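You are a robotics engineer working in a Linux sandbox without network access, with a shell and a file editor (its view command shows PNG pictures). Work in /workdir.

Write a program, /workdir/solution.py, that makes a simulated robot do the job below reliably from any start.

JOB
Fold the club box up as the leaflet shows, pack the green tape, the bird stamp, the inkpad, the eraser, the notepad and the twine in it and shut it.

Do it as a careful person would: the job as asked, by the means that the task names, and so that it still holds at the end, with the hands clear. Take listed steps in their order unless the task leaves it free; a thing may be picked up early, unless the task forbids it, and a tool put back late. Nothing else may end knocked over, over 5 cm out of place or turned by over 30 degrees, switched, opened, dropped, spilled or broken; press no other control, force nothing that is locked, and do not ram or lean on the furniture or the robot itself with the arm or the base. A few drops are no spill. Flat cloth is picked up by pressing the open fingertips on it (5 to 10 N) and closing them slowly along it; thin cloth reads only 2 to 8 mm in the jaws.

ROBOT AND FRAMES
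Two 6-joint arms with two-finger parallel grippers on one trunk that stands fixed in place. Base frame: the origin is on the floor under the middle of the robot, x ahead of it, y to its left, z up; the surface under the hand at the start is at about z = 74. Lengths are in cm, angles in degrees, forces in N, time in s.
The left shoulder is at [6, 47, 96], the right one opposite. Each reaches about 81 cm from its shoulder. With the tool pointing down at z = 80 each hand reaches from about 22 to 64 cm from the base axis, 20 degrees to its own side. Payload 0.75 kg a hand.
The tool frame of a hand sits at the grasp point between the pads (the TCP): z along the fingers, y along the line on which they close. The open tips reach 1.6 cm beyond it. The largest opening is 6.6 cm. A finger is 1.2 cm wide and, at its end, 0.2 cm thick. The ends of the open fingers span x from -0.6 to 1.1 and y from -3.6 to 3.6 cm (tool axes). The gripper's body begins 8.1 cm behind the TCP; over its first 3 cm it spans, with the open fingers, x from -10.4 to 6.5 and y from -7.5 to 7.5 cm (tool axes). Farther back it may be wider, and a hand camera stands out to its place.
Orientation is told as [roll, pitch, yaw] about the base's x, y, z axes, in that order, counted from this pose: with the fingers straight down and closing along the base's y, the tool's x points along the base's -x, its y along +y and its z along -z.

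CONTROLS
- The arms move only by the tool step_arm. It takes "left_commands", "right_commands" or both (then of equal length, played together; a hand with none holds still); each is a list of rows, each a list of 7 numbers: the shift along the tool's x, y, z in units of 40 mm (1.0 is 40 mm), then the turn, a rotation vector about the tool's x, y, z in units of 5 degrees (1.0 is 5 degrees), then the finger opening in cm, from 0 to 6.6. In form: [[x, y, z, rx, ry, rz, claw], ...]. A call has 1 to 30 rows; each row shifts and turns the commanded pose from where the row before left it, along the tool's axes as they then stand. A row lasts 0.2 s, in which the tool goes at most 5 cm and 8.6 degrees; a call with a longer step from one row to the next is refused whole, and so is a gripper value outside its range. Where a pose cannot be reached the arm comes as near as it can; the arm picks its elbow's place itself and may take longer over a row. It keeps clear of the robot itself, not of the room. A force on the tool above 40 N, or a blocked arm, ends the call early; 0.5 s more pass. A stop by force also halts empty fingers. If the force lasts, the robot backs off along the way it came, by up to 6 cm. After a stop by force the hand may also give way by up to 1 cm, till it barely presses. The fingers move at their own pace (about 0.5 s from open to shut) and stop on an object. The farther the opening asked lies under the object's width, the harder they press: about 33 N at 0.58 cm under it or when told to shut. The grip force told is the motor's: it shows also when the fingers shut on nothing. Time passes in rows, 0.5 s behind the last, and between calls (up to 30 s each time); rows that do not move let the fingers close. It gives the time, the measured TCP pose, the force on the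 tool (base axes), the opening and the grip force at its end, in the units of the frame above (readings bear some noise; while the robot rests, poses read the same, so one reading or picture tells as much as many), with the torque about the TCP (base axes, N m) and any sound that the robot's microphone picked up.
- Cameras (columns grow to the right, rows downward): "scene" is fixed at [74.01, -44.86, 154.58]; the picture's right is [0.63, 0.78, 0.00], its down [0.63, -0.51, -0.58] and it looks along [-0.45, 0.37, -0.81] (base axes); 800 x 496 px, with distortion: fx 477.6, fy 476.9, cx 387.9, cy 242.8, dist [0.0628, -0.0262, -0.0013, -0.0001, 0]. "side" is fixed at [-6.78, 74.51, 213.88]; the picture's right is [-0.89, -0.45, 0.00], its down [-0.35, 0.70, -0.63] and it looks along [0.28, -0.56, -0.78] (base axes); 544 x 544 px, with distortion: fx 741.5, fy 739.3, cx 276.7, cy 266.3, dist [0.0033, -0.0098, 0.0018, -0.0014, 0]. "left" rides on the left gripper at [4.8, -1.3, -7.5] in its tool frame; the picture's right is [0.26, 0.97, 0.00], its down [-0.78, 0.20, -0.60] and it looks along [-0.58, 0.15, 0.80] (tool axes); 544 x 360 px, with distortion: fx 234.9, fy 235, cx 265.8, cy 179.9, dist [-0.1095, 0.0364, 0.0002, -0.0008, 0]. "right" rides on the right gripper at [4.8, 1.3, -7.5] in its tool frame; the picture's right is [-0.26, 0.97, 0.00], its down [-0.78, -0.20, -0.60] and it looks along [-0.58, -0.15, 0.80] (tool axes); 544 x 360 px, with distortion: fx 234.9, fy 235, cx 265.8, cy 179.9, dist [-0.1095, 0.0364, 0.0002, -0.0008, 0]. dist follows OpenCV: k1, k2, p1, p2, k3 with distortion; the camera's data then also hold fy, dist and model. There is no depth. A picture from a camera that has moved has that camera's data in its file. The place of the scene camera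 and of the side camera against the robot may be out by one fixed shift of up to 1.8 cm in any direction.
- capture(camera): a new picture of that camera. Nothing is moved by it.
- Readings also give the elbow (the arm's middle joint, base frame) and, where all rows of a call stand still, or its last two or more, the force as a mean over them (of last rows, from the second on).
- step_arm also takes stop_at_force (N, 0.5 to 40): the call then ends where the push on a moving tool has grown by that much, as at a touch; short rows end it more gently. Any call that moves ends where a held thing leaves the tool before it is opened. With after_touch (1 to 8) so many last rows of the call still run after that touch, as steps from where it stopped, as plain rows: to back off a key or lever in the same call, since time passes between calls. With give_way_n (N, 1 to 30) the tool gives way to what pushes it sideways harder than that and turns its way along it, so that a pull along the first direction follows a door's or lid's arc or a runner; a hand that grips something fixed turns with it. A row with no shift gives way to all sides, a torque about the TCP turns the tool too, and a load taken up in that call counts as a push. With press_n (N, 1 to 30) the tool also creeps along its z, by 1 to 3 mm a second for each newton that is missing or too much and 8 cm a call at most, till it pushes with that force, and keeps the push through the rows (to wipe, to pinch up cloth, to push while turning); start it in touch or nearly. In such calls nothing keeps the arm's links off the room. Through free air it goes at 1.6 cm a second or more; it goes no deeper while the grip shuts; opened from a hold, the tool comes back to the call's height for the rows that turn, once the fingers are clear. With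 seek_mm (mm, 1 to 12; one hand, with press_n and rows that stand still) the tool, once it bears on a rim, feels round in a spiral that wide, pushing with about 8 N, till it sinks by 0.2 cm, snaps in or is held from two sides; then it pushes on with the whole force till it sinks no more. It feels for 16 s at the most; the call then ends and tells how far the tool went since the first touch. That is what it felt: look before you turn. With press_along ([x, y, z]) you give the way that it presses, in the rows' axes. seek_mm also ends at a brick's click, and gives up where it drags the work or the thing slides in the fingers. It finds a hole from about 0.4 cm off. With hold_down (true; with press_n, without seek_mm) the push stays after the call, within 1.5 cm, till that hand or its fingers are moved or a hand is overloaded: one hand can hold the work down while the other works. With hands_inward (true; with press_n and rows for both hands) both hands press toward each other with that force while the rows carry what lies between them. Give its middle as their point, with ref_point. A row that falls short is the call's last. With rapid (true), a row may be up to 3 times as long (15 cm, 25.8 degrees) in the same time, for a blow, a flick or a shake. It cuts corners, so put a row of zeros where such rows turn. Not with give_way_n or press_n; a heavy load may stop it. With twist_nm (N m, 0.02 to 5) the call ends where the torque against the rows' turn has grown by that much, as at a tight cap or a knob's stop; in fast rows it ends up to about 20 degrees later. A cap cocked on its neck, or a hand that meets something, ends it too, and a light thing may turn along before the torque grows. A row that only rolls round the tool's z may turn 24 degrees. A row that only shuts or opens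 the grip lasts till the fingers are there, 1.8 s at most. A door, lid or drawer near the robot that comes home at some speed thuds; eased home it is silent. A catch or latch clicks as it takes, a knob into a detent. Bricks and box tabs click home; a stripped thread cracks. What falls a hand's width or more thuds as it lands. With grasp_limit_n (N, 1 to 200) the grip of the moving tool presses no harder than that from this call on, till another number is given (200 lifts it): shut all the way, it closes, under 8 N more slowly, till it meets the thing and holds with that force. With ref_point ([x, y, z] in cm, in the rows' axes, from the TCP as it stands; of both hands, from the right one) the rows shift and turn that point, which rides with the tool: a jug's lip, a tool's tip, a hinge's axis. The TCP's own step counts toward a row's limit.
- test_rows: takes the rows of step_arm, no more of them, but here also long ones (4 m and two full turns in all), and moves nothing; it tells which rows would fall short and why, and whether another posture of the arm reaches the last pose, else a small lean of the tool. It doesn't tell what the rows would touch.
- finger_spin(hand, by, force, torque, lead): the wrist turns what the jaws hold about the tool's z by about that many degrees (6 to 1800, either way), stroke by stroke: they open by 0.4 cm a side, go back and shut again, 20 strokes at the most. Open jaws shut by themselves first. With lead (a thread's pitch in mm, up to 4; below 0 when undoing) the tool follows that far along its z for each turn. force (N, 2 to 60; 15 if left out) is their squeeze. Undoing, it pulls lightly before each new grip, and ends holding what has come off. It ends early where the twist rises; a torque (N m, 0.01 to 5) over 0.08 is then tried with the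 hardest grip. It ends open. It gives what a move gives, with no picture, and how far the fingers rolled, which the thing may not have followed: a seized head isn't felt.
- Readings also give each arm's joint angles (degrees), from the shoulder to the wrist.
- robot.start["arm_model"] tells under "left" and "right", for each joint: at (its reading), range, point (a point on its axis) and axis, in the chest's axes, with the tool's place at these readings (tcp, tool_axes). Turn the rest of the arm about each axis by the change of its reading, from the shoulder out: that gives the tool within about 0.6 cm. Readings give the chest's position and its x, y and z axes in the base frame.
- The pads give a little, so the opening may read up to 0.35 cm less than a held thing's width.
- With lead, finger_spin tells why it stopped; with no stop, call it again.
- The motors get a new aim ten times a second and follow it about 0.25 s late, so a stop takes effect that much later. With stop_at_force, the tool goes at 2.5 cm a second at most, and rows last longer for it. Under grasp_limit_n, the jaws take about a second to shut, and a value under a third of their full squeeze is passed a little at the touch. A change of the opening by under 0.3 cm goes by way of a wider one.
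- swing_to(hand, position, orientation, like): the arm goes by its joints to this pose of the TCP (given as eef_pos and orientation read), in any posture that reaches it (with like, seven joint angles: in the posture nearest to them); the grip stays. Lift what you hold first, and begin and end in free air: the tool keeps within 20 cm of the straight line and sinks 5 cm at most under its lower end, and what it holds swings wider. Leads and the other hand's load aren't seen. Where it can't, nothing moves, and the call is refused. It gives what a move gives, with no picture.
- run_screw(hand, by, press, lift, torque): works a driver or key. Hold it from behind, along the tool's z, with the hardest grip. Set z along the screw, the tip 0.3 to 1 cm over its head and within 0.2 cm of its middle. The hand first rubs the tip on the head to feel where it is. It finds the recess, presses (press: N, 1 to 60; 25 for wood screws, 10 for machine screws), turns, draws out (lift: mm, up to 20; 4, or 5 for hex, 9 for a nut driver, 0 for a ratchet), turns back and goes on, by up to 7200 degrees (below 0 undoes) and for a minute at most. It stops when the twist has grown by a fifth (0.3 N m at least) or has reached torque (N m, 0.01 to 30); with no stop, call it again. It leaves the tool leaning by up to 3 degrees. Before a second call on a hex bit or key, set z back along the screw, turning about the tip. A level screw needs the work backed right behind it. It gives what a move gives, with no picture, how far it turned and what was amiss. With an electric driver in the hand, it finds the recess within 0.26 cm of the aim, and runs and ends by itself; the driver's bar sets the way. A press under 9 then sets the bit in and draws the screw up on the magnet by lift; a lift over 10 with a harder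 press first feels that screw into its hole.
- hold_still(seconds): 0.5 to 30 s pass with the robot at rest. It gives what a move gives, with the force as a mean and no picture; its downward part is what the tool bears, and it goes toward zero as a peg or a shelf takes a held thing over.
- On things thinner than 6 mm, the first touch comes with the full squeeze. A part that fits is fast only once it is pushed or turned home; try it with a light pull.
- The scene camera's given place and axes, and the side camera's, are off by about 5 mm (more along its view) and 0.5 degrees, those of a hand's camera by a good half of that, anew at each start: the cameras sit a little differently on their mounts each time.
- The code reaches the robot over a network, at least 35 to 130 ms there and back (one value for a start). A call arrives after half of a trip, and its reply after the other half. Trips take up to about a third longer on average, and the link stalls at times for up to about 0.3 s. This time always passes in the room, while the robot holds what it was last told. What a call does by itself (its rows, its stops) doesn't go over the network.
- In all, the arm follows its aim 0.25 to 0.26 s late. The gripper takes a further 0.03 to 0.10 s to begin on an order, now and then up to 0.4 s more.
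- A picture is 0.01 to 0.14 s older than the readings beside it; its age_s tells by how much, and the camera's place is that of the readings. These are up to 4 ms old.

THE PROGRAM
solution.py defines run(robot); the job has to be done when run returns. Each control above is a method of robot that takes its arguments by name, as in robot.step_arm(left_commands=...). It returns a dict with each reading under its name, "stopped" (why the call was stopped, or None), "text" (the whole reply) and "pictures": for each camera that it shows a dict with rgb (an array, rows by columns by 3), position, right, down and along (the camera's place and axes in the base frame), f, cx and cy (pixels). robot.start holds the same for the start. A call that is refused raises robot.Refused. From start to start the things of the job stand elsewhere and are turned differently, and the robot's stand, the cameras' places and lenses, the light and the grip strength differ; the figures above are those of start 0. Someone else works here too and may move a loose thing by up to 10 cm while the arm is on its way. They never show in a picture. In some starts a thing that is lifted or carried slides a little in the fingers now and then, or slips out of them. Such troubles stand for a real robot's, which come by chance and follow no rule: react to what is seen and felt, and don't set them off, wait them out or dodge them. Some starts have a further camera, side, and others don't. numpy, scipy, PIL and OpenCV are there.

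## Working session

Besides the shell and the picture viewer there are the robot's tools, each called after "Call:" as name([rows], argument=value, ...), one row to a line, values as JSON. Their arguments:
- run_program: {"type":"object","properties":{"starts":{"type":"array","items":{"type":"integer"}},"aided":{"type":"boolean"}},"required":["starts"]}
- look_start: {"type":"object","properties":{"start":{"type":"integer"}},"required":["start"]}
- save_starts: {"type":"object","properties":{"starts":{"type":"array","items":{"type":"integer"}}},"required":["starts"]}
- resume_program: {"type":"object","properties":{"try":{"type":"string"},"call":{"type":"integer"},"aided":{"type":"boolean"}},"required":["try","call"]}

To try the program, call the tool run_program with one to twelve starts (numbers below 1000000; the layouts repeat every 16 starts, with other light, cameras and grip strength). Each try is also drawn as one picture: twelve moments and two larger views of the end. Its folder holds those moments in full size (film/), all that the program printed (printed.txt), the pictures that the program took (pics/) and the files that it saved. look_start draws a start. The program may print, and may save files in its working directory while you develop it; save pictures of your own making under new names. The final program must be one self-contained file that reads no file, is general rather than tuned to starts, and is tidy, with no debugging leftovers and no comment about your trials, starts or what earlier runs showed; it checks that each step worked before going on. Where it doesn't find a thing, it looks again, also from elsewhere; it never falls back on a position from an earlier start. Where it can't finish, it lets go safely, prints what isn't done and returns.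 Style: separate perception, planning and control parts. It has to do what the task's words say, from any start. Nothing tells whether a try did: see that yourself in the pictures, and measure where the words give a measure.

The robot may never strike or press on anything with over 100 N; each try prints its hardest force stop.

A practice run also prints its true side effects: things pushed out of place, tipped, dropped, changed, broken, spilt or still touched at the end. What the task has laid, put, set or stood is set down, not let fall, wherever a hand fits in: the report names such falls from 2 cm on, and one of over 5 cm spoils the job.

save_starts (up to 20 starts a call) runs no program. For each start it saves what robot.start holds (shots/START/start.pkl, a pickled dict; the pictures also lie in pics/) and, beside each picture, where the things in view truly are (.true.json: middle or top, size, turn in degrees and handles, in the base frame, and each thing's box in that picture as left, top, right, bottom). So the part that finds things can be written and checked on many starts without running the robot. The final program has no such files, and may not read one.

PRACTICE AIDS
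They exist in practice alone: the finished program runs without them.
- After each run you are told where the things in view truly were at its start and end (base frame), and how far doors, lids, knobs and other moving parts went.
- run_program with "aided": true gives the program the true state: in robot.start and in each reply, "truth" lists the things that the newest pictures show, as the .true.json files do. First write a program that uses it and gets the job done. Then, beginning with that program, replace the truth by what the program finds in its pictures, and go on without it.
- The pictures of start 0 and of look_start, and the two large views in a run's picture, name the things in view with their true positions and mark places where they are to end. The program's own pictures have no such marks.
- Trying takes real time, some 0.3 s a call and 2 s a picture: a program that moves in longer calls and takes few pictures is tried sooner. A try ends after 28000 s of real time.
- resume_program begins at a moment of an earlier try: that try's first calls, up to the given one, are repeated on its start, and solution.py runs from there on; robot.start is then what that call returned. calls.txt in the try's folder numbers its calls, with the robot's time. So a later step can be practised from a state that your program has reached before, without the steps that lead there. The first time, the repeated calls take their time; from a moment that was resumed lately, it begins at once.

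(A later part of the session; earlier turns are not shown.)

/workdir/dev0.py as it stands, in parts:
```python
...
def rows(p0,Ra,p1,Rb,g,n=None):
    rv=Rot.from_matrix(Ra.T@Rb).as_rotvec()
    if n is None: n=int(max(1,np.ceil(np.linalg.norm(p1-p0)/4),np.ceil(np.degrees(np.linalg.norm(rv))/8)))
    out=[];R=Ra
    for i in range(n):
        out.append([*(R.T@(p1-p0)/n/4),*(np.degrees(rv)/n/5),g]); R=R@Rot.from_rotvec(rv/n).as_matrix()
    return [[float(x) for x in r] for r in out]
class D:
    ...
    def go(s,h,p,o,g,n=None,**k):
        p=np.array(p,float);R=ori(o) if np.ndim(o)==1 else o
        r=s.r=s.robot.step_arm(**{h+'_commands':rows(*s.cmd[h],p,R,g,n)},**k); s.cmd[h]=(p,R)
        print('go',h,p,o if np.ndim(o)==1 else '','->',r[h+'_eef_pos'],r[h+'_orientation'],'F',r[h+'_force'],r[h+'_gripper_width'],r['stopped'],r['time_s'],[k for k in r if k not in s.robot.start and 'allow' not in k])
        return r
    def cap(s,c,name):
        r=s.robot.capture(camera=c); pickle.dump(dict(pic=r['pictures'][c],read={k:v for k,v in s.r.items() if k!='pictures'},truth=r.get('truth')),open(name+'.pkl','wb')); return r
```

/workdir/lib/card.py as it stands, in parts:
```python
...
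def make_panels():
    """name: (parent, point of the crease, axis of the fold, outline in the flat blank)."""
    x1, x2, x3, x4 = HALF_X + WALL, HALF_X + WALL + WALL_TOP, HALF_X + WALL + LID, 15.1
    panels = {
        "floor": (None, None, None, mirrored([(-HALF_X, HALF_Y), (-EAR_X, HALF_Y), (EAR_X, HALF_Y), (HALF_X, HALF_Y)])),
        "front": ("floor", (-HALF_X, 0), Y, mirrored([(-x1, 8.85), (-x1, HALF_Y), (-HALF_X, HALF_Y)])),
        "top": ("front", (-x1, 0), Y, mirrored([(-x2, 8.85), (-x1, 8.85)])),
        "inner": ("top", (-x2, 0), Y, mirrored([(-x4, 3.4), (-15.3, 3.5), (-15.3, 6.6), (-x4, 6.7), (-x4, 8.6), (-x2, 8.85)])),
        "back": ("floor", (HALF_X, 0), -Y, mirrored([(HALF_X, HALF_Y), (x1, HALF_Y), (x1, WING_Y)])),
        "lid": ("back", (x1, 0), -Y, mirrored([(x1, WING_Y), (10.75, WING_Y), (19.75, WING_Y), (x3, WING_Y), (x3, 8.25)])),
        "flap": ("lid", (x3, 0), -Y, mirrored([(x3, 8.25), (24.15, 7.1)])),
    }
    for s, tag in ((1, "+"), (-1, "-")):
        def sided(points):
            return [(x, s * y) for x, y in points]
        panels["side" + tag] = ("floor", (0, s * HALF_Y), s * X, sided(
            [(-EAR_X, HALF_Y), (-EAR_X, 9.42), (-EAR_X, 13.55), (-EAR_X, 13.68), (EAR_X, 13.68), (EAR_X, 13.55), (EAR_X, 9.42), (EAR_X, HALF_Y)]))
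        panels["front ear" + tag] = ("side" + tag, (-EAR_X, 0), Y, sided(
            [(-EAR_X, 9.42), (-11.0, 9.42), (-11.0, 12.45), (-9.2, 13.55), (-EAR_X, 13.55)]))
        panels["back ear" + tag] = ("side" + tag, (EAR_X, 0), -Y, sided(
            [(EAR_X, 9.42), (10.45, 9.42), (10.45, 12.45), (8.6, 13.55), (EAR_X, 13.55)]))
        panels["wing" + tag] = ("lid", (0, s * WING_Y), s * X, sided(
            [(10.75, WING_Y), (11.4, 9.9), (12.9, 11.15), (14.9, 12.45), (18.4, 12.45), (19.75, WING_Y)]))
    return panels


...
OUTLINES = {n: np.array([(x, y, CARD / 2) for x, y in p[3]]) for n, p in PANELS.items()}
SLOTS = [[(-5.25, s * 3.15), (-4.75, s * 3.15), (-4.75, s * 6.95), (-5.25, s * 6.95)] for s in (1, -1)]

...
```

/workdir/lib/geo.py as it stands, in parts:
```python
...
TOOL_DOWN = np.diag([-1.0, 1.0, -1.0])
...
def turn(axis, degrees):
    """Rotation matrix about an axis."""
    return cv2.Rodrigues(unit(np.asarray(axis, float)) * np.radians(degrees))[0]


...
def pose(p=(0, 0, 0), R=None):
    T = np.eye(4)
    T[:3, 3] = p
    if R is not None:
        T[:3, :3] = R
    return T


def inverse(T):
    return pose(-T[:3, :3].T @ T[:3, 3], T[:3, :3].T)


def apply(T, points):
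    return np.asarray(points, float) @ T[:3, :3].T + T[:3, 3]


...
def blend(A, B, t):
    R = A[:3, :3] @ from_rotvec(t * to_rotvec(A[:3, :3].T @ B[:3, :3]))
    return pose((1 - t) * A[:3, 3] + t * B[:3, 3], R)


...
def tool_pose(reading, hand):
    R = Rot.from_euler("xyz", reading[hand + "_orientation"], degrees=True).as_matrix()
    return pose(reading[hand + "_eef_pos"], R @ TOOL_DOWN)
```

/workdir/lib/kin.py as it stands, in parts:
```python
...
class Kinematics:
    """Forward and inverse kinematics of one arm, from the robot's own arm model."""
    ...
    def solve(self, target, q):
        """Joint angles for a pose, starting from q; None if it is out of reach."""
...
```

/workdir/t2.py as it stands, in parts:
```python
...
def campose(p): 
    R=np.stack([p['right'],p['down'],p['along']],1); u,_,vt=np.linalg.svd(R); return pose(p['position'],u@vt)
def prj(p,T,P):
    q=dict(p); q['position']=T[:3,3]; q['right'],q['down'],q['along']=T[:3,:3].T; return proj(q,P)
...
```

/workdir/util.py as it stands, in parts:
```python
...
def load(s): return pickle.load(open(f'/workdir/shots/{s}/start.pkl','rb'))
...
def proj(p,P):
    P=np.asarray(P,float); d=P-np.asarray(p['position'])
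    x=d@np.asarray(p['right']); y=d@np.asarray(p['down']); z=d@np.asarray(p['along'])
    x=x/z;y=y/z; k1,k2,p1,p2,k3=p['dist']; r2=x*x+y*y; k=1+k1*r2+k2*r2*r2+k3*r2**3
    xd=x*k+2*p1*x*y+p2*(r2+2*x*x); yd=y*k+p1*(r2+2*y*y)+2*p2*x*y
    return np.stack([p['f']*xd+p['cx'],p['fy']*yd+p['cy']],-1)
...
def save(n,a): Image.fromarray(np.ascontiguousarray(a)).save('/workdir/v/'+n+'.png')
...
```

View /workdir/v/a.png

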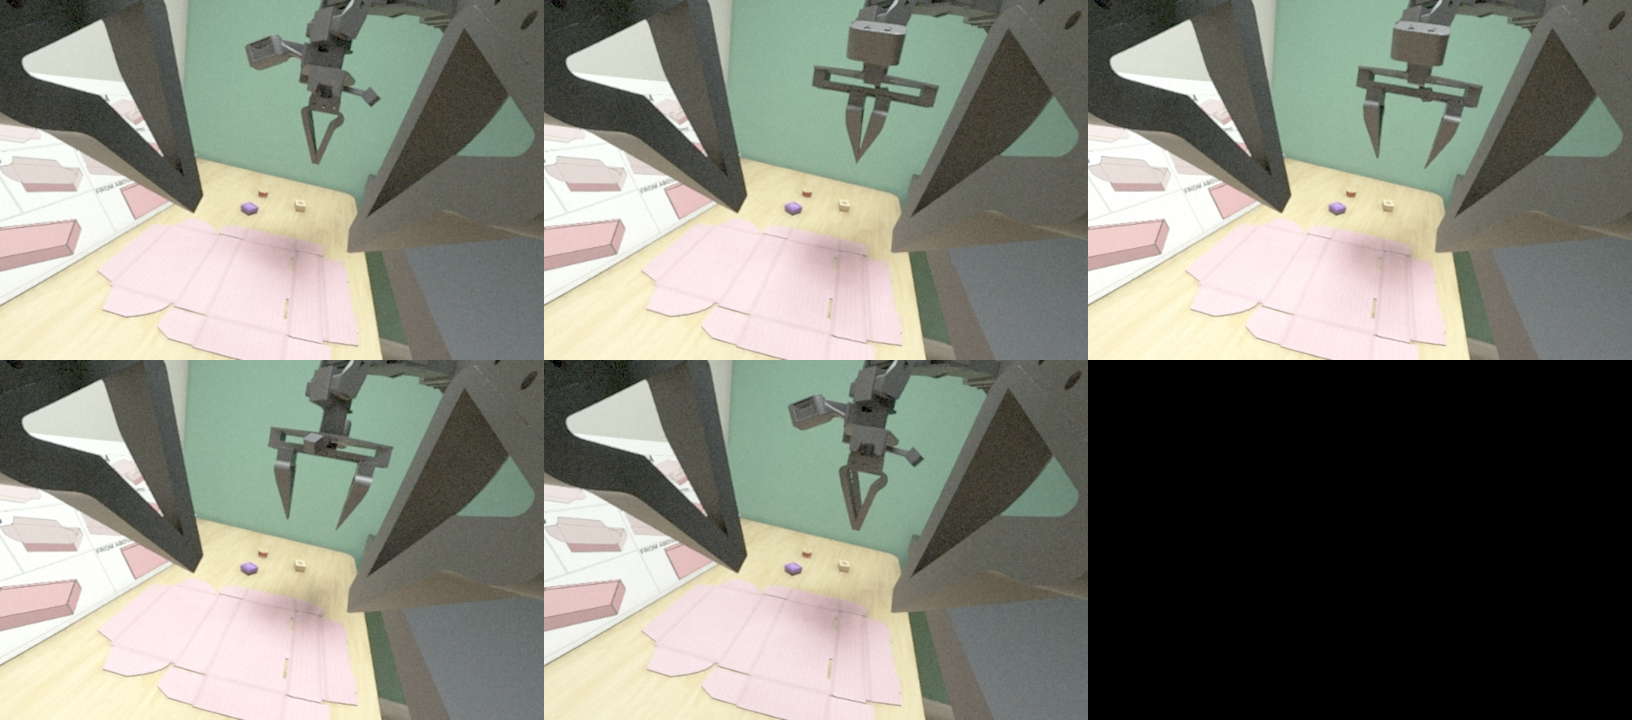

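```bash
cd /workdir; cat > t3.py <<'E'
from t2 import *
ims=[]
for k,ax,sg in [(0,0,1),(2,1,1)]:
    d=pickle.load(open('runs/004_start0/L%d.pkl'%k,'rb')); p=d['pic']; tool=tool_pose(d['read'],'right')
    s=30; a=np.arange(-13,9,1/s); z=np.arange(-22,4,1/s); Zz,A=np.meshgrid(z,a,indexing='ij')
    P=np.zeros(A.shape+(3,)); P[...,ax]=A; P[...,2]=Zz
    uv=proj(p,apply(tool,P)).astype(np.float32)
    im=cv2.remap((255*(p['rgb']/255.)**.5).astype(np.uint8),uv[...,0],uv[...,1],cv2.INTER_CUBIC)
    for i in range(-12,9,2):
        cv2.putText(im,str(i),((i+13)*s-8,12),0,.4,(255,255,255))
        for j in range(-20,4,2): cv2.circle(im,((i+13)*s,(j+22)*s),1,(255,0,0),-1); cv2.putText(im,str(j),(0,(j+22)*s+4),0,.4,(255,255,255))
    ims.append(im)
# own camera, inner faces
d=pickle.load(open('runs/003_start0/G9.pkl','rb')); p=d['pic']; tool=tool_pose(d['read'],'left')
s=60; a=np.arange(-3,5,1/s); z=np.arange(-9,4,1/s); Zz,A=np.meshgrid(z,a,indexing='ij')
P=np.stack([A,A*0+3.3+.28,Zz],-1); uv=proj(p,apply(tool,P)).astype(np.float32)
im=cv2.remap((255*(p['rgb']/255.)**.5).astype(np.uint8),uv[...,0],uv[...,1],cv2.INTER_CUBIC)
for i in range(-3,5):
    cv2.putText(im,str(i),((i+3)*s-4,12),0,.4,(255,255,255))
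    for j in range(-8,4): cv2.circle(im,((i+3)*s,(j+9)*s),1,(255,0,0),-1); cv2.putText(im,str(j),(0,(j+9)*s+4),0,.4,(255,0,255))
save('a',np.hstack(ims+[im]))
E
python3 t3.py
```

```text
(no output)
```

View /workdir/v/a.png

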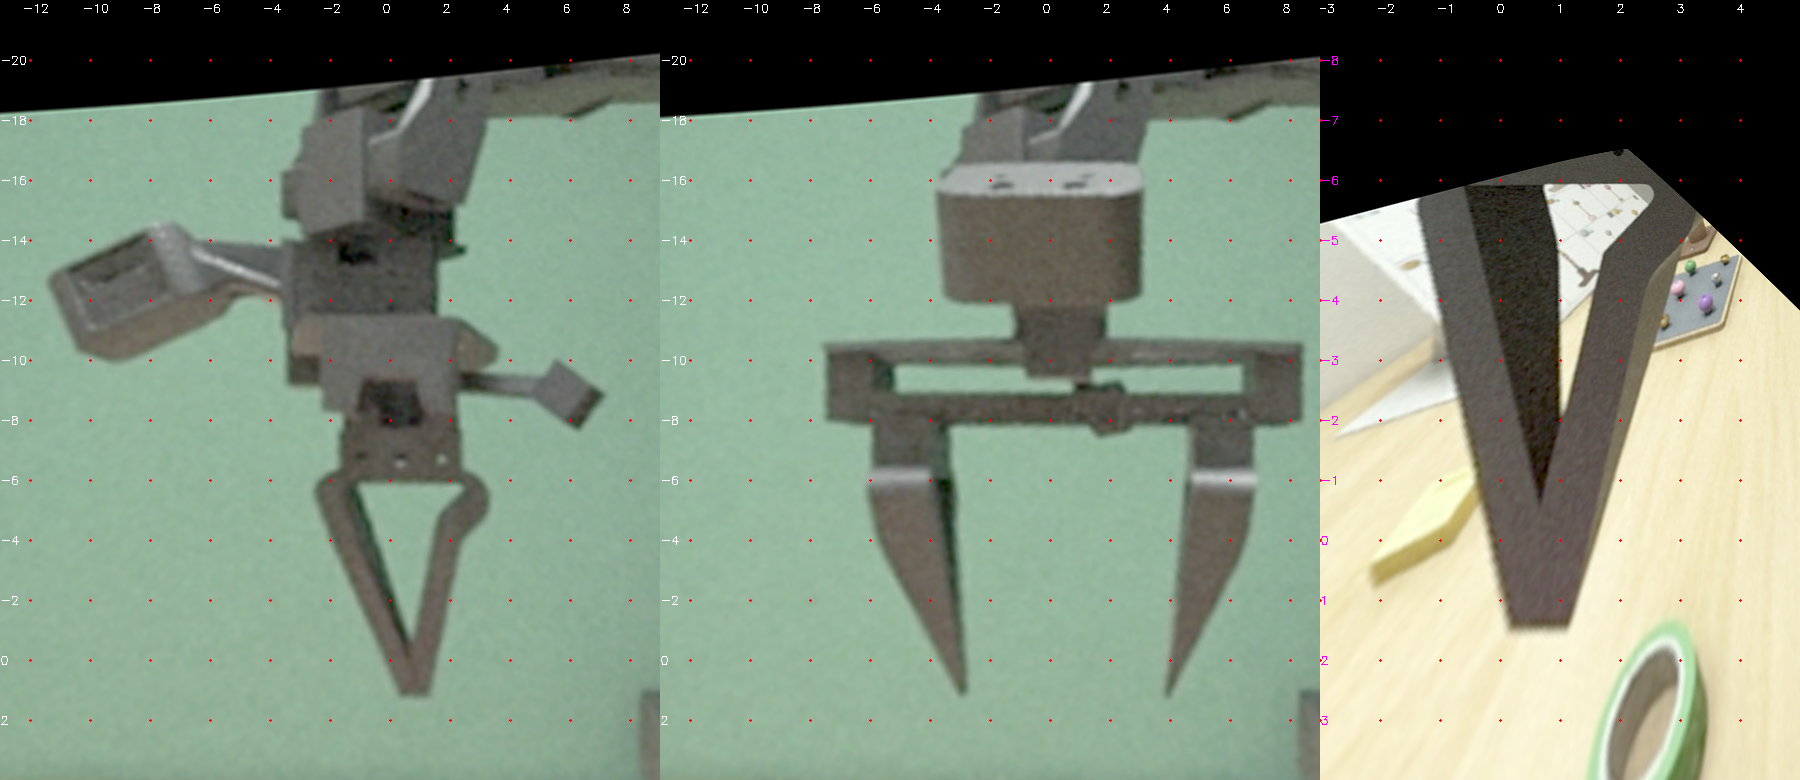

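```bash
cd /workdir; sed -i 's/(-11.0, 9.42), (-11.0, 12.45), (-9.2, 13.55), (-EAR_X, 13.55)/(-11.13, 9.42), (-11.13, 12.55), (-9.05, 13.5), (-EAR_X, 13.5)/; s/(10.45, 9.42), (10.45, 12.45), (8.6, 13.55), (EAR_X, 13.55)/(10.62, 9.42), (10.62, 12.5), (8.5, 13.5), (EAR_X, 13.5)/; s/(-EAR_X, 13.55), (-EAR_X, 13.68), (EAR_X, 13.68), (EAR_X, 13.55)/(-EAR_X, 13.5), (-EAR_X, 13.68), (EAR_X, 13.68), (EAR_X, 13.5)/; s/\[(10.75, WING_Y), (11.4, 9.9), (12.9, 11.15), (14.9, 12.45), (18.4, 12.45), (19.75, WING_Y)\]/[(10.5, WING_Y), (11.15, 10.02), (12.7, 11.35), (14.85, 12.43), (18.4, 12.43), (19.8, WING_Y)]/; s/(10.75, WING_Y), (19.75, WING_Y)/(10.5, WING_Y), (19.8, WING_Y)/; s/(-5.25, s \* 3.15), (-4.75, s \* 3.15), (-4.75, s \* 6.95), (-5.25, s \* 6.95)/(-5.17, s * 3.15), (-4.77, s * 3.15), (-4.77, s * 6.95), (-5.17, s * 6.95)/; s/(-15.3, 3.5), (-15.3, 6.6)/(-15.35, 3.5), (-15.35, 6.6)/' lib/card.py
cat > t4.py <<'E'
from t2 import *
# finger silhouette: near corner x, far corner x, tip thickness, slopes
def lines(th,g):
    xn,xf,tk,a,b,c,d,dy=th; P=[];D=[];O=[]
    for s in(1,-1):
        y=s*(g/2+dy)
        for t in np.linspace(.2,.8,5): P.append([xf+t*(xn-xf),y,1.6]); D.append([1,0,0]); O.append([0,-s,1])
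        for t in np.linspace(.3,3,8): P.append([xf-a*t,y+s*b*t,1.6-t]); D.append([-a,s*b,-1]); O.append([-1,-s*.5,0])
        for t in np.linspace(.3,3,8): P.append([xn+c*t,y+s*(tk+d*t),1.6-t]); D.append([c,s*d,-1]); O.append([1,s*.2,0])
    return np.array(P),np.array(D),np.array(O)
def measure(p,C,th,g,rng):
    P,D,O=lines(th,g); uv=prj(p,C,P); t=prj(p,C,P+.05*D)-uv; n=np.stack([t[:,1],-t[:,0]],1); n/=np.linalg.norm(n,axis=1)[:,None]
    n*=np.sign(((prj(p,C,P+.05*O)-uv)*n).sum(1))[:,None]
    L=cv2.GaussianBlur(p['rgb'].astype(np.float32).mean(2),(0,0),.6); s=np.arange(-rng-2,rng+2.01,.25); Q=uv[:,None]+s[None,:,None]*n[:,None]
    g=gaussian_filter1d(map_coordinates(L,[Q[...,1],Q[...,0]],order=1,mode='nearest'),2,order=1,axis=1)*4
    i=g.argmax(1); return uv+s[i][:,None]*n,n,g.max(1)>8
th=np.array([1.1,0,.15,.35,.09,.17,.42,0]); data=[]
for s in range(16):
    st=load(s)
    for h in('left','right'):
        p=st['pictures'][h]; C=inverse(tool_pose(st,h))@campose(p); data.append([p,C,st[h+'_gripper_width'],np.zeros(3)])
print(np.array([d[1][:3,3] for d in data]).T)
for rng in(14,8,4,3):
    M=[measure(p,pose(x)@C,th,g,rng) for p,C,g,x in data]
    def f(v):
        th=v[:8]; xs=v[8:].reshape(-1,3); r=[]
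        for (p,C,g,_),x,(q,n,ok) in zip(data,xs,M): r.append(((prj(p,pose(x)@C,lines(th,g)[0])-q)*n).sum(1)*ok)
        return np.r_[np.concatenate(r),xs.ravel()/.6,(v[:8]-[1.1,0,.15,.35,.09,.17,.42,0])/[.2,.2,.1,.1,.05,.1,.1,.01]]
    sol=least_squares(f,np.r_[th,np.ravel([d[3] for d in data])],loss='cauchy',f_scale=rng/6,max_nfev=12); th=sol.x[:8]
    for d,x in zip(data,sol.x[8:].reshape(-1,3)): d[3]=x
    print(th,np.median(abs(sol.fun)))
xs=np.array([d[3] for d in data]); print(xs.T,xs.mean(0),xs.std(0)); print(np.median(sol.fun[:32*42].reshape(32,42)[0::2],0));print(np.median(sol.fun[:32*42].reshape(32,42)[1::2],0)); print(np.round(th,3).tolist())
E
python3 t4.py
```

```text
[[ 4.91  4.84  4.92  4.81  4.74  4.8   4.82  4.78  4.96  4.73  4.91  4.78  4.81  4.78  4.87  4.79  4.72  4.86  4.9   4.84  4.73  4.82  4.8   4.86  4.81  4.83  4.9   4.8   4.68  4.85  4.92  4.78]
 [-1.21  1.23 -1.25  1.24 -1.4   1.31 -1.42  1.31 -1.4   1.28 -1.38  1.27 -1.39  1.3  -1.4   1.29 -1.15  1.28 -1.22  1.22 -1.33  1.34 -1.15  1.24 -1.15  1.28 -1.38  1.27 -1.28  1.32 -1.39  1.28]
 [-7.52 -7.41 -7.5  -7.39 -7.51 -7.39 -7.54 -7.43 -7.5  -7.36 -7.52 -7.4  -7.51 -7.42 -7.49 -7.41 -7.51 -7.4  -7.49 -7.43 -7.5  -7.44 -7.53 -7.4  -7.5  -7.43 -7.51 -7.4  -7.52 -7.43 -7.49 -7.4 ]]
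[ 0.89 -0.09  0.18  0.35  0.09  0.19  0.46  0.  ] 0.24419926393563895
[ 0.92 -0.03  0.27  0.35  0.1   0.2   0.44 -0.  ] 0.1719153327294899
[ 0.91 -0.03  0.3   0.36  0.1   0.2   0.43 -0.  ] 0.20994855667808582
[ 0.91 -0.03  0.32  0.36  0.1   0.2   0.43 -0.  ] 0.2126631479278262
[[-0.23  0.05  0.07  0.08 -0.18 -0.21  0.12 -0.04 -0.39  0.88  0.07  0.12 -0.15  0.05 -0.11  0.31 -0.14 -0.1   0.23  0.47 -0.06  0.31  0.22 -0.27  0.24  0.17  0.33 -0.18  0.6  -0.01  0.02  0.13]
 [-0.26  0.1  -0.1  -0.17 -0.06 -0.22  0.38 -0.18  0.23  0.05  0.03  0.25  0.58 -0.12  0.07 -0.06 -0.31  0.06  0.02 -0.1   0.26 -0.07 -0.06  0.14 -0.15  0.02  0.15  0.18 -0.04 -0.29  0.38 -0.04]
 [ 0.14  0.61 -0.22  0.35  0.15  0.38  0.16  0.2  -0.08 -0.6   0.02 -0.03  0.67 -0.12  0.25 -0.32 -0.   -0.27 -0.22 -0.19  0.23 -0.07 -0.1   0.03  0.02 -0.58  0.25 -0.17 -0.45 -0.13  0.23 -0.19]] [ 0.08  0.02 -0.  ] [0.26 0.2  0.29]
[-0.05 -0.03 -0.02 -0.02 -0.12 -0.03 -0.03 -0.02 -0.01 -0.02 -0.   -0.01  0.   -0.01 -0.03 -0.03 -0.07 -0.21 -0.23 -0.24 -0.12  0.01  0.    0.    0.04  0.12  0.    0.   -0.   -0.    0.   -0.    0.
 -0.03  0.02  0.02  0.04  0.1   0.11  0.11  0.11  0.23]
[-0.21 -0.2  -0.21 -0.09  0.01 -0.   -0.    0.    0.    0.01  0.01  0.01  0.02 -0.13 -0.24 -0.12 -0.24 -0.25 -0.12 -0.24 -0.25  0.01  0.01  0.23  0.15  0.12  0.01  0.    0.01  0.02 -0.    0.01 -0.
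 -0.11  0.22  0.22  0.23  0.22  0.23  0.24  0.23  0.23]
[0.91, -0.031, 0.319, 0.356, 0.097, 0.203, 0.426, -0.001]
```

```bash
cd /workdir; cat >> dev0.py <<'E'

import sys; sys.path.insert(0,'/workdir/lib')
from kin import *
def aim(tilt,az,yaz):
    """tool z leans by tilt towards azimuth az; starts from straight down with yaw yaz"""
    a=np.radians(az); return turn([np.sin(a),-np.cos(a),0],tilt)@turn(Z,yaz)@TOOL_DOWN
def kins(st): return {h:Kinematics(st['arm_model'][h],np.array(st['chest position'])) for h in('left','right')}
def joints(r,h): return np.array(r[h+'_joint angles'])[Kinematics.MOVING]
E
cat > solution.py <<'E'
import sys; sys.path[:0]=['/workdir','/workdir/lib']
from dev0 import *
def run(robot):
    d=D(robot); go=d.go; K=kins(robot.start); rng=np.random.default_rng(int(robot.start['left_eef_pos'][0]*100)); log=[]
    box=[t for t in robot.start['truth'] if t['name']=='club box'][0]; c=np.array(box['centre'])
    k=0
    for h,other,park,s in [('right','left',[30,35,102],-1),('left','right',[30,-40,102],1)]:
        go(other,park,[0,0,0],6.6); n=0
        while n<16:
            p=np.array([c[0]+rng.uniform(-7,7),c[1]+s*rng.uniform(-4,14),rng.uniform(80,87)])
            R=aim(rng.uniform(0,40),-s*rng.uniform(20,130),rng.uniform(-100,100))
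            q=joints(d.r,h); A=pose(*d.cmd[h]); ok=True
            for t in np.linspace(.1,1,10):
                T=blend(A,pose(p,R),t); q=K[h].solve(T,q)
                if q is None or q[2]<25 or q[4]<12 or apply(T,[[-10.4,0,-10],[0,7.5,-8],[0,-7.5,-8]])[:,2].min()<81 or apply(T,[[-10.4,0,-10],[0,7.5,-8],[0,-7.5,-8],[6,0,-8]])[:,0].min()<23: ok=False; break
            if not ok: continue
            cam=p+R@[4.8,0,-7.5]; ray=R@[-.45,0,.9]; hit=cam+ray*(74-cam[2])/ray[2]
            if ray[2]>-.3 or np.linalg.norm(hit-c-[3,0,0])>14: continue
            if 'every row' not in robot.test_rows(**{h+'_commands':rows(*d.cmd[h],p,R,6.6)})['text']: continue
            q0=joints(d.r,h); r=go(h,p,R,6.6); n+=1
            log.append((h,q0,q,joints(r,h),pose(p,R),tool_pose(r,h),r[h+'_force'],r[h+'_ft_torque']))
            d.cap(h,'%s%d'%(h[0].upper(),k)); k+=1
    pickle.dump(log,open('log.pk','wb'))
E
```

```text
(no output)
```

Call:
run_program(starts=[0,5,15], aided=true)

```text
start 0: the program ran to its end; ended at 90 s after 98 calls; force stops 0; side effects: none; picture: runs/005_start0/film.png
truly, at the start (base frame, cm): club box middle [39.0, -12.1, 74.1], turned -84.0 degrees; green tape middle [31.0, 9.5, 74.9], turned -33.0 degrees; club box inside top [39.2, -12.0, 74.3], turned -84.0 degrees; bird stamp middle [36.7, -41.3, 75.0], turned 105.0 degrees; inkpad middle [48.3, -32.4, 74.9], turned 150.0 degrees; eraser middle [43.7, 7.7, 74.8], turned 138.0 degrees; notepad middle [51.2, 19.7, 74.8], turned -13.0 degrees; twine middle [48.1, -43.7, 75.0], turned -168.0 degrees; club box left side middle [37.8, -0.7, 74.1], turned to 0.0 degrees (shut 90.0, open 0.0); club box left front ear middle [29.7, -1.6, 74.1], turned to -0.0 degrees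 (shut 90.0, open 0.0); club box right front ear middle [32.1, -24.2, 74.1], turned to -0.0 degrees (shut 90.0, open 0.0); club box right side middle [40.2, -23.4, 74.1], turned to 0.0 degrees (shut 90.0, open 0.0); club box left back ear middle [45.6, 0.1, 74.1], turned to 0.0 degrees (shut 90.0, open 0.0); club box right back ear middle [48.0, -22.6, 74.1], turned to 0.0 degrees (shut 90.0, open 0.0); club box front wall middle [31.1, -12.9, 74.1], turned to -0.0 degrees (shut 90.0, open 0.0); club box left lid wing middle [53.4, -0.2, 74.1], turned to 0.0 degrees (shut 90.0, open 0.0)
truly, at the end (base frame, cm): club box middle [39.0, -12.1, 74.1], turned -84.0 degrees; green tape middle [31.0, 9.5, 74.9], turned -33.0 degrees; club box inside top [39.2, -12.0, 74.3], turned -84.0 degrees; bird stamp middle [36.7, -41.3, 75.0], turned 105.0 degrees; inkpad middle [48.3, -32.4, 74.9], turned 150.0 degrees; eraser middle [43.7, 7.7, 74.8], turned 138.0 degrees; notepad middle [51.2, 19.7, 74.8], turned -13.0 degrees; twine middle [48.1, -43.7, 75.0], turned -168.0 degrees; club box front wall middle [31.1, -12.9, 74.1], turned to -0.0 degrees (shut 90.0, open 0.0); club box wall top middle [28.5, -13.2, 74.1], turned to -0.0 degrees (shut 90.0, open 0.0); club box left front ear middle [29.7, -1.6, 74.1], turned to -0.0 degrees (shut 90.0, open 0.0); club box left side middle [37.8, -0.7, 74.1], turned to 0.0 degrees (shut 90.0, open 0.0); club box inner wall middle [26.0, -13.4, 74.1], turned to -0.0 degrees (shut 90.0, open 0.0); club box back wall middle [46.9, -11.2, 74.1], turned to -0.0 degrees (shut 90.0, open 0.0); club box left back ear middle [45.6, 0.1, 74.1], turned to 0.0 degrees (shut 90.0, open 0.0); club box right front ear middle [32.1, -24.2, 74.1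], turned to -0.0 degrees (shut 90.0, open 0.0)
truly, parts that move: club box left side turns from 90 (shut) to 0 (open) degrees: 0 at the start, 0 to 0 on the way, 0 at the end; club box left front ear turns from 90 (shut) to 0 (open) degrees: -0 at the start, -0 to -0 on the way, -0 at the end; club box right front ear turns from 90 (shut) to 0 (open) degrees: -0 at the start, -0 to -0 on the way, -0 at the end; club box right side turns from 90 (shut) to 0 (open) degrees: 0 at the start, 0 to 0 on the way, 0 at the end; club box left back ear turns from 90 (shut) to 0 (open) degrees: 0 at the start, 0 to 0 on the way, 0 at the end; club box right back ear turns from 90 (shut) to 0 (open) degrees: 0 at the start, 0 to 0 on the way, 0 at the end; club box front wall turns from 90 (shut) to 0 (open) degrees: -0 at the start, -0 to -0 on the way, -0 at the end; club box left lid wing turns from 90 (shut) to 0 (open) degrees: 0 at the start, 0 to 0 on the way, 0 at the end
, -5.6, -0.3] 6.59 None 28.1 []
go right [ 33.75 -14.66  86.1 ]  -> [33.95, -14.87, 85.02] [1.1, 1.9, -43.1] F [6.2, 6.9, -1.7] 6.59 None 30.3 []
go right [ 42.59 -20.33  84.76]  -> [42.45, -20.23, 84.56] [21.3, 0.0, -18.0] F [4.4, 2.7, 0.1] 6.59 None 31.9 []
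go right [ 39.38 -22.11  85.36]  -> [39.12, -22.43, 84.24] [4.5, 4.0, -79.0] F [-0.3, -1.3, -5.2] 6.59 None 34.2 []
go right [ 44.23 -21.97  80.61]  -> [44.05, -21.93, 80.9] [5.7, -10.9, 67.9] F [-6.2, -3.2, 1.7] 6.59 None 38.8 []
go right [ 43.65 -17.88  81.32]  -> [43.66, -18.2, 80.13] [-27.2, -16.6, 83.3] F [5.7, 4.9, -4.1] 6.59 None 40.8 []
go right [ 30. -40. 102.] [0, 0, 0] -> [29.81, -39.81, 101.43] [-0.4, 0.6, 0.5] F [0.6, 0.2, -4.1] 6.59 None 43.6 []
go left [32.75  1.57 86.92]  -> [32.86, 1.98, 87.42] [1.6, -38.8, -55.6] F [-1.2, 5.1, 2.1] 6.59 None 46.3 []
go left [39.64 -2.55 81.45]  -> [39.6, -2.6, 81.95] [-6.0, -4.5, -65.5] F [-6.9, 9.8, 1.0] 6.59 None 48.1 []
go left [44.3  -6.59 83.95]  -> [44.13, -6.31, 82.3] [-18.7, -9.1, -2.1] F [6.3, -8.4, -2.1] 6.59 None 50.7 []
go left [37.16 -8.87 80.73]  -> [37.11, -8.41, 78.78] [-19.6, -1.0, 4.8] F [8.2, -13.2, -3.3] 6.59 None 52.1 []
go left [42.16 -6.37 82.99]  -> [42.28, -6.43, 83.08] [10.1, -14.2, -65.9] F [3.3, -5.5, 1.8] 6.59 None 54.9 []
go left [33.61 -1.6  83.2 ]  -> [33.77, -1.54, 81.66] [0.7, -0.2, -86.3] F [6.2, -10.4, -2.0] 6.59 None 56.5 []
go left [36.52 -8.24 81.19]  -> [36.69, -8.13, 81.63] [-15.1, 18.4, 84.9] F [-4.5, 10.2, 0.8] 6.59 None 61.7 []
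go left [35.13  0.14 80.7 ]  -> [35.1, 0.21, 79.38] [11.9, 33.3, 94.2] F [6.8, -6.5, -4.2] 6.59 None 63.3 []
go left [44.83 -0.87 80.49]  -> [44.65, -0.95, 80.96] [-10.7, -30.3, -67.0] F [-7.3, 5.6, 1.9] 6.59 None 68.3 []
go left [43.75 -0.44 86.49]  -> [43.51, -0.36, 85.26] [-25.0, -15.7, -46.1] F [-2.8, 2.5, -1.7] 6.59 None 69.9 []
go left [32.25  0.76 85.02]  -> [32.44, 0.83, 83.7] [-6.1, 2.0, -16.5] F [5.5, -8.9, -2.6] 6.59 None 71.9 []
go left [32.72 -3.8  80.07]  -> [33.02, -4.0, 80.83] [12.6, -9.7, -78.5] F [0.3, -1.7, 2.3] 6.59 None 74.6 []
go left [34.23 -2.97 86.96]  -> [34.1, -2.87, 85.38] [4.3, 23.6, 74.8] F [7.8, -9.8, -1.7] 6.59 None 79.3 []
go left [44.64  0.06 82.57]  -> [44.59, -0.09, 82.22] [-0.4, -10.5, -71.4] F [4.8, -6.1, 1.0] 6.59 None 83.9 []
go left [33.13 -9.94 85.65]  -> [33.31, -9.92, 86.05] [-12.0, -8.3, 12.5] F [-5.7, 13.2, 0.1] 6.59 None 86.9 []
go left [34.66 -8.39 84.98]  -> [34.49, -8.24, 83.22] [1.2, 38.0, 97.3] F [4.9, -7.0, -2.5] 6.59 None 90.2 []

start 5: the program ran to its end; ended at 101 s after 98 calls; force stops 0; side effects: none; picture: runs/005_start5/film.png
truly, at the start (base frame, cm): club box middle [34.8, -8.9, 74.1], turned -97.0 degrees; green tape middle [51.4, 9.8, 74.9], turned 176.0 degrees; club box inside top [34.9, -8.9, 74.3], turned -97.0 degrees; bird stamp middle [48.2, -32.4, 75.0], turned -174.0 degrees; inkpad middle [33.7, -33.4, 74.9], turned -136.0 degrees; eraser middle [32.4, 21.2, 74.8], turned -60.0 degrees; notepad middle [61.3, 8.1, 74.8], turned -108.0 degrees; twine middle [30.8, -27.5, 75.0], turned -108.0 degrees; club box left side middle [36.1, 2.4, 74.1], turned to 0.0 degrees (shut 90.0, open 0.0); club box left front ear middle [28.0, 3.4, 74.1], turned to -0.0 degrees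 (shut 90.0, open 0.0); club box right back ear middle [41.2, -21.2, 74.1], turned to 0.0 degrees (shut 90.0, open 0.0); club box left back ear middle [43.9, 1.5, 74.1], turned to 0.0 degrees (shut 90.0, open 0.0); club box right lid wing middle [49.0, -21.0, 74.1], turned to 0.0 degrees (shut 90.0, open 0.0); club box right side middle [33.4, -20.3, 74.1], turned to 0.0 degrees (shut 90.0, open 0.0); club box front wall middle [26.9, -8.0, 74.1], turned to -0.0 degrees (shut 90.0, open 0.0); club box wall top middle [24.3, -7.7, 74.1], turned to -0.0 degrees (shut 90.0, open 0.0)
truly, at the end (base frame, cm): club box middle [34.8, -8.9, 74.1], turned -97.0 degrees; green tape middle [51.4, 9.8, 74.9], turned 176.0 degrees; club box inside top [34.9, -8.9, 74.3], turned -97.0 degrees; bird stamp middle [48.2, -32.4, 75.0], turned -174.0 degrees; inkpad middle [33.7, -33.4, 74.9], turned -136.0 degrees; eraser middle [32.4, 21.2, 74.8], turned -60.0 degrees; notepad middle [61.3, 8.1, 74.8], turned -108.0 degrees; twine middle [30.8, -27.5, 75.0], turned -108.0 degrees; club box left side middle [36.1, 2.4, 74.1], turned to 0.0 degrees (shut 90.0, open 0.0); club box front wall middle [26.9, -8.0, 74.1], turned to -0.0 degrees (shut 90.0, open 0.0); club box left front ear middle [28.0, 3.4, 74.1], turned to -0.0 degrees (shut 90.0, open 0.0); club box back wall middle [42.6, -9.8, 74.1], turned to -0.0 degrees (shut 90.0, open 0.0); club box left back ear middle [43.9, 1.5, 74.1], turned to 0.0 degrees (shut 90.0, open 0.0); club box wall top middle [24.3, -7.7, 74.1], turned to -0.0 degrees (shut 90.0, open 0.0); club box inner wall middle [21.8, -7.4, 74.1], turned to -0.0 degrees (shut 90.0, open 0.0); club box right side middle [33.4, -20.3, 74.1], turned to 0.0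 degrees (shut 90.0, open 0.0)
truly, parts that move: club box left side turns from 90 (shut) to 0 (open) degrees: 0 at the start, 0 to 0 on the way, 0 at the end; club box left front ear turns from 90 (shut) to 0 (open) degrees: -0 at the start, -0 to -0 on the way, -0 at the end; club box right back ear turns from 90 (shut) to 0 (open) degrees: 0 at the start, 0 to 0 on the way, 0 at the end; club box left back ear turns from 90 (shut) to 0 (open) degrees: 0 at the start, 0 to 0 on the way, 0 at the end; club box right lid wing turns from 90 (shut) to 0 (open) degrees: 0 at the start, 0 to 0 on the way, 0 at the end; club box right side turns from 90 (shut) to 0 (open) degrees: 0 at the start, 0 to 0 on the way, 0 at the end; club box front wall turns from 90 (shut) to 0 (open) degrees: -0 at the start, -0 to -0 on the way, -0 at the end; club box wall top turns from 90 (shut) to 0 (open) degrees: -0 at the start, -0 to -0 on the way, -0 at the end
.5, 29.3, -68.9] F [0.2, 0.2, 2.9] 6.6 None 37.5 []
go right [ 32.13 -20.3   83.78]  -> [32.25, -20.6, 83.07] [-4.6, -6.8, 92.3] F [5.0, 4.9, -3.7] 6.6 None 42.7 []
go right [ 35.7  -11.56  84.09]  -> [35.9, -11.81, 84.31] [4.1, -0.1, -72.6] F [-4.7, -6.1, 0.2] 6.6 None 47.8 []
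go right [ 39.   -12.99  85.22]  -> [38.95, -13.0, 83.7] [6.7, 10.3, -79.3] F [5.8, 6.4, -2.7] 6.6 None 49.1 []
go right [41.53 -9.95 86.44]  -> [41.72, -10.13, 86.55] [16.2, 0.0, -27.3] F [-5.4, -4.8, 0.5] 6.6 None 51.3 []
go right [ 38.92 -10.19  85.78]  -> [38.78, -10.16, 84.32] [25.7, 3.8, -26.0] F [5.2, 5.4, -3.0] 6.6 None 52.6 []
go right [ 30. -40. 102.] [0, 0, 0] -> [30.19, -39.44, 101.45] [-0.1, 0.7, -0.2] F [3.7, 1.7, -2.1] 6.6 None 55.1 []
go left [32.34 -2.31 86.77]  -> [32.54, -2.14, 87.24] [1.4, 19.9, 64.5] F [-6.2, 9.5, -0.1] 6.6 None 58.2 []
go left [34.86 -0.24 86.59]  -> [34.9, -0.13, 85.27] [-10.7, -5.0, -23.2] F [8.7, -10.1, -1.9] 6.6 None 61.4 []
go left [37.9  -4.52 85.23]  -> [37.9, -4.41, 85.56] [-19.1, 4.0, 64.8] F [-6.3, 11.1, -0.7] 6.6 None 64.7 []
go left [39.8  -1.55 80.39]  -> [39.53, -1.47, 78.9] [-14.0, 28.7, 91.8] F [6.4, -8.8, -3.4] 6.6 None 66.6 []
go left [40.38  1.47 82.96]  -> [40.2, 1.43, 81.71] [-37.7, -2.9, 17.7] F [3.8, -5.1, -4.8] 6.6 None 69.5 []
go left [ 30.04 -10.29  80.14]  -> [30.26, -10.08, 80.54] [7.0, 16.6, 98.3] F [-6.3, 13.4, 0.6] 6.6 None 72.7 []
go left [34.06 -7.   86.45]  -> [33.79, -6.92, 84.83] [-19.4, -4.1, 9.7] F [5.7, -10.6, -1.4] 6.6 None 76.2 []
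go left [35.11  0.62 82.6 ]  -> [35.09, 0.94, 81.4] [1.6, -19.0, -25.8] F [4.2, -10.2, -2.3] 6.6 None 78.4 []
go left [31.47 -1.89 80.33]  -> [31.6, -1.77, 80.76] [4.2, -10.3, -73.2] F [-5.0, 9.6, 0.8] 6.6 None 80.5 []
go left [31.66 -6.59 83.2 ]  -> [31.69, -6.64, 83.5] [0.1, 0.7, 90.3] F [-7.6, 14.8, -0.1] 6.6 None 85.6 []
go left [37.59 -3.77 84.78]  -> [37.29, -3.54, 83.13] [-2.1, 1.2, 6.3] F [-3.2, 4.9, -2.8] 6.6 None 88.6 []
go left [33.73  4.46 86.93]  -> [33.66, 4.38, 86.04] [-24.5, -26.4, -36.4] F [4.5, -5.8, -2.6] 6.6 None 91.2 []
go left [34.94 -3.25 80.58]  -> [34.84, -3.01, 81.03] [5.5, -38.6, -36.8] F [-2.9, 7.5, 2.1] 6.6 None 93.1 []
go left [32.18 -5.01 85.89]  -> [32.14, -4.47, 84.06] [-32.7, -19.2, 42.8] F [-0.7, 2.9, -3.8] 6.6 None 96.0 []
go left [33.51  3.95 81.81]  -> [33.42, 3.83, 80.93] [-25.1, -12.1, 11.8] F [5.8, -7.6, -3.6] 6.6 None 97.7 []
go left [34.15 -2.98 83.61]  -> [34.21, -2.83, 84.0] [-5.9, -4.2, -51.5] F [-6.4, 10.8, -1.4] 6.6 None 100.4 []

start 15: the program ran to its end; ended at 93 s after 98 calls; force stops 0; side effects: none; picture: runs/005_start15/film.png
truly, at the start (base frame, cm): club box middle [39.6, -6.5, 74.1], turned -72.0 degrees; green tape middle [31.3, 13.5, 74.9], turned 78.0 degrees; club box inside top [39.7, -6.4, 74.3], turned -72.0 degrees; bird stamp middle [47.2, -26.2, 75.0], turned -94.0 degrees; inkpad middle [38.6, -30.4, 74.9], turned 84.0 degrees; eraser middle [54.4, 15.6, 74.8], turned -67.0 degrees; notepad middle [44.3, 12.9, 74.8], turned -163.0 degrees; twine middle [31.6, -35.8, 75.0], turned -52.0 degrees; club box left side middle [36.1, 4.4, 74.1], turned to 0.0 degrees (shut 90.0, open 0.0); club box left front ear middle [28.3, 1.9, 74.1], turned to -0.0 degrees (shut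 90.0, open 0.0); club box left back ear middle [43.6, 6.8, 74.1], turned to 0.0 degrees (shut 90.0, open 0.0); club box left lid wing middle [51.2, 8.2, 74.1], turned to 0.0 degrees (shut 90.0, open 0.0); club box right side middle [43.1, -17.3, 74.1], turned to 0.0 degrees (shut 90.0, open 0.0); club box front wall middle [32.0, -8.9, 74.1], turned to -0.0 degrees (shut 90.0, open 0.0); club box right front ear middle [35.3, -19.8, 74.1], turned to -0.0 degrees (shut 90.0, open 0.0); club box back wall middle [47.1, -4.0, 74.1], turned to -0.0 degrees (shut 90.0, open 0.0)
truly, at the end (base frame, cm): club box middle [39.6, -6.5, 74.1], turned -72.0 degrees; green tape middle [31.3, 13.5, 74.9], turned 78.0 degrees; club box inside top [39.7, -6.4, 74.3], turned -72.0 degrees; bird stamp middle [47.2, -26.2, 75.0], turned -94.0 degrees; inkpad middle [38.6, -30.4, 74.9], turned 84.0 degrees; eraser middle [54.4, 15.6, 74.8], turned -67.0 degrees; notepad middle [44.3, 12.9, 74.8], turned -163.0 degrees; twine middle [31.6, -35.8, 75.0], turned -52.0 degrees; club box front wall middle [32.0, -8.9, 74.1], turned to -0.0 degrees (shut 90.0, open 0.0); club box wall top middle [29.6, -9.7, 74.1], turned to -0.0 degrees (shut 90.0, open 0.0); club box right side middle [43.1, -17.3, 74.1], turned to 0.0 degrees (shut 90.0, open 0.0); club box right front ear middle [35.3, -19.8, 74.1], turned to -0.0 degrees (shut 90.0, open 0.0); club box inner wall middle [27.1, -10.5, 74.1], turned to -0.0 degrees (shut 90.0, open 0.0); club box back wall middle [47.1, -4.0, 74.1], turned to -0.0 degrees (shut 90.0, open 0.0); club box right back ear middle [50.5, -14.9, 74.1], turned to 0.0 degrees (shut 90.0, open 0.0); club box left side middle [36.1, 4.4, 74.1], turned to 0.0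 degrees (shut 90.0, open 0.0)
truly, parts that move: club box left side turns from 90 (shut) to 0 (open) degrees: 0 at the start, 0 to 0 on the way, 0 at the end; club box left front ear turns from 90 (shut) to 0 (open) degrees: -0 at the start, -0 to -0 on the way, -0 at the end; club box left back ear turns from 90 (shut) to 0 (open) degrees: 0 at the start, 0 to 0 on the way, 0 at the end; club box left lid wing turns from 90 (shut) to 0 (open) degrees: 0 at the start, 0 to 0 on the way, 0 at the end; club box right side turns from 90 (shut) to 0 (open) degrees: 0 at the start, 0 to 0 on the way, 0 at the end; club box front wall turns from 90 (shut) to 0 (open) degrees: -0 at the start, -0 to -0 on the way, -0 at the end; club box right front ear turns from 90 (shut) to 0 (open) degrees: -0 at the start, -0 to -0 on the way, -0 at the end; club box back wall turns from 90 (shut) to 0 (open) degrees: -0 at the start, -0 to -0 on the way, -0 at the end
3, 1.0] 6.59 None 35.4 []
go right [45.66 -3.24 80.01]  -> [45.94, -3.75, 80.16] [12.7, -9.6, 51.9] F [-9.4, -9.4, 0.5] 6.59 None 36.9 []
go right [ 38.84 -15.3   83.26]  -> [38.86, -15.3, 82.12] [16.4, -6.2, 27.1] F [6.9, 5.0, -2.8] 6.59 None 38.5 []
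go right [33.24 -6.23 84.63]  -> [33.39, -6.6, 84.48] [16.3, -0.9, -31.1] F [-3.3, -6.2, -0.3] 6.59 None 40.8 []
go right [ 37.34 -10.01  84.18]  -> [37.33, -10.14, 84.32] [0.6, 5.5, -70.6] F [-5.4, -6.3, 0.0] 6.59 None 42.8 []
go right [43.43 -5.19 80.65]  -> [43.48, -5.34, 80.78] [4.7, -4.0, 78.4] F [-8.6, -8.4, 0.8] 6.59 None 47.4 []
go right [ 30. -40. 102.] [0, 0, 0] -> [30.15, -39.67, 101.75] [0.1, -0.2, 0.7] F [5.7, 1.4, 2.1] 6.59 None 50.3 []
go left [37.69  4.76 86.04]  -> [37.67, 5.32, 86.43] [13.4, -22.8, -53.4] F [-4.0, 6.0, 0.8] 6.59 None 52.8 []
go left [32.96 -0.47 86.32]  -> [32.88, -0.44, 86.7] [-10.7, -3.1, -16.1] F [-5.9, 9.3, -0.8] 6.59 None 54.7 []
go left [43.87  4.81 83.06]  -> [43.68, 4.68, 83.49] [-17.8, 13.9, 22.4] F [-4.9, 4.7, 0.9] 6.59 None 57.1 []
go left [ 38.21 -10.25  82.79]  -> [38.25, -10.03, 83.06] [-24.5, 19.5, 22.9] F [-9.9, 12.4, 1.3] 6.59 None 58.9 []
go left [41.42  7.29 80.65]  -> [41.06, 7.34, 79.2] [-3.8, 0.1, -11.9] F [8.3, -8.8, -2.7] 6.59 None 61.1 []
go left [45.09  5.5  83.97]  -> [44.66, 5.41, 82.57] [-36.1, 6.1, 20.0] F [7.6, -5.9, -4.6] 6.59 None 63.2 []
go left [33.56 -5.39 80.63]  -> [33.64, -5.25, 81.16] [-19.2, 13.5, 62.6] F [-6.1, 9.1, 1.1] 6.59 None 65.1 []
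go left [41.91 -3.51 86.37]  -> [41.77, -3.68, 86.75] [2.6, -8.5, -87.7] F [-10.0, 14.2, -2.0] 6.59 None 70.2 []
go left [33.51 -8.84 83.18]  -> [33.62, -8.6, 82.95] [-25.1, 7.5, 64.3] F [-2.8, 9.3, -0.4] 6.59 None 74.9 []
go left [37.22 -5.74 81.14]  -> [37.19, -5.79, 81.57] [-19.6, -2.4, -32.0] F [-9.7, 12.6, -0.1] 6.59 None 78.3 []
go left [44.68 -0.78 86.61]  -> [44.33, -0.79, 84.81] [12.8, -17.2, -94.8] F [9.6, -11.4, -1.5] 6.59 None 80.9 []
go left [42.45 -0.24 85.05]  -> [42.25, -0.08, 83.53] [-32.4, -8.5, 3.1] F [8.0, -8.1, -3.5] 6.59 None 84.3 []
go left [41.7   4.32 83.08]  -> [41.76, 4.42, 81.76] [-9.1, -17.0, -17.1] F [7.5, -8.0, -3.3] 6.59 None 85.8 []
go left [39.72 -1.25 81.68]  -> [40.06, -1.41, 82.67] [16.2, -30.0, -81.1] F [1.4, -2.6, 2.3] 6.59 None 88.4 []
go left [41.47 -8.07 82.71]  -> [41.51, -8.08, 83.09] [-8.1, -15.4, -30.3] F [-9.3, 14.7, 0.6] 6.59 None 90.7 []
go left [ 37.56 -10.49  83.59]  -> [37.5, -10.08, 81.47] [-19.5, -2.2, 29.8] F [3.1, -6.0, -2.6] 6.59 None 93.1 []
```

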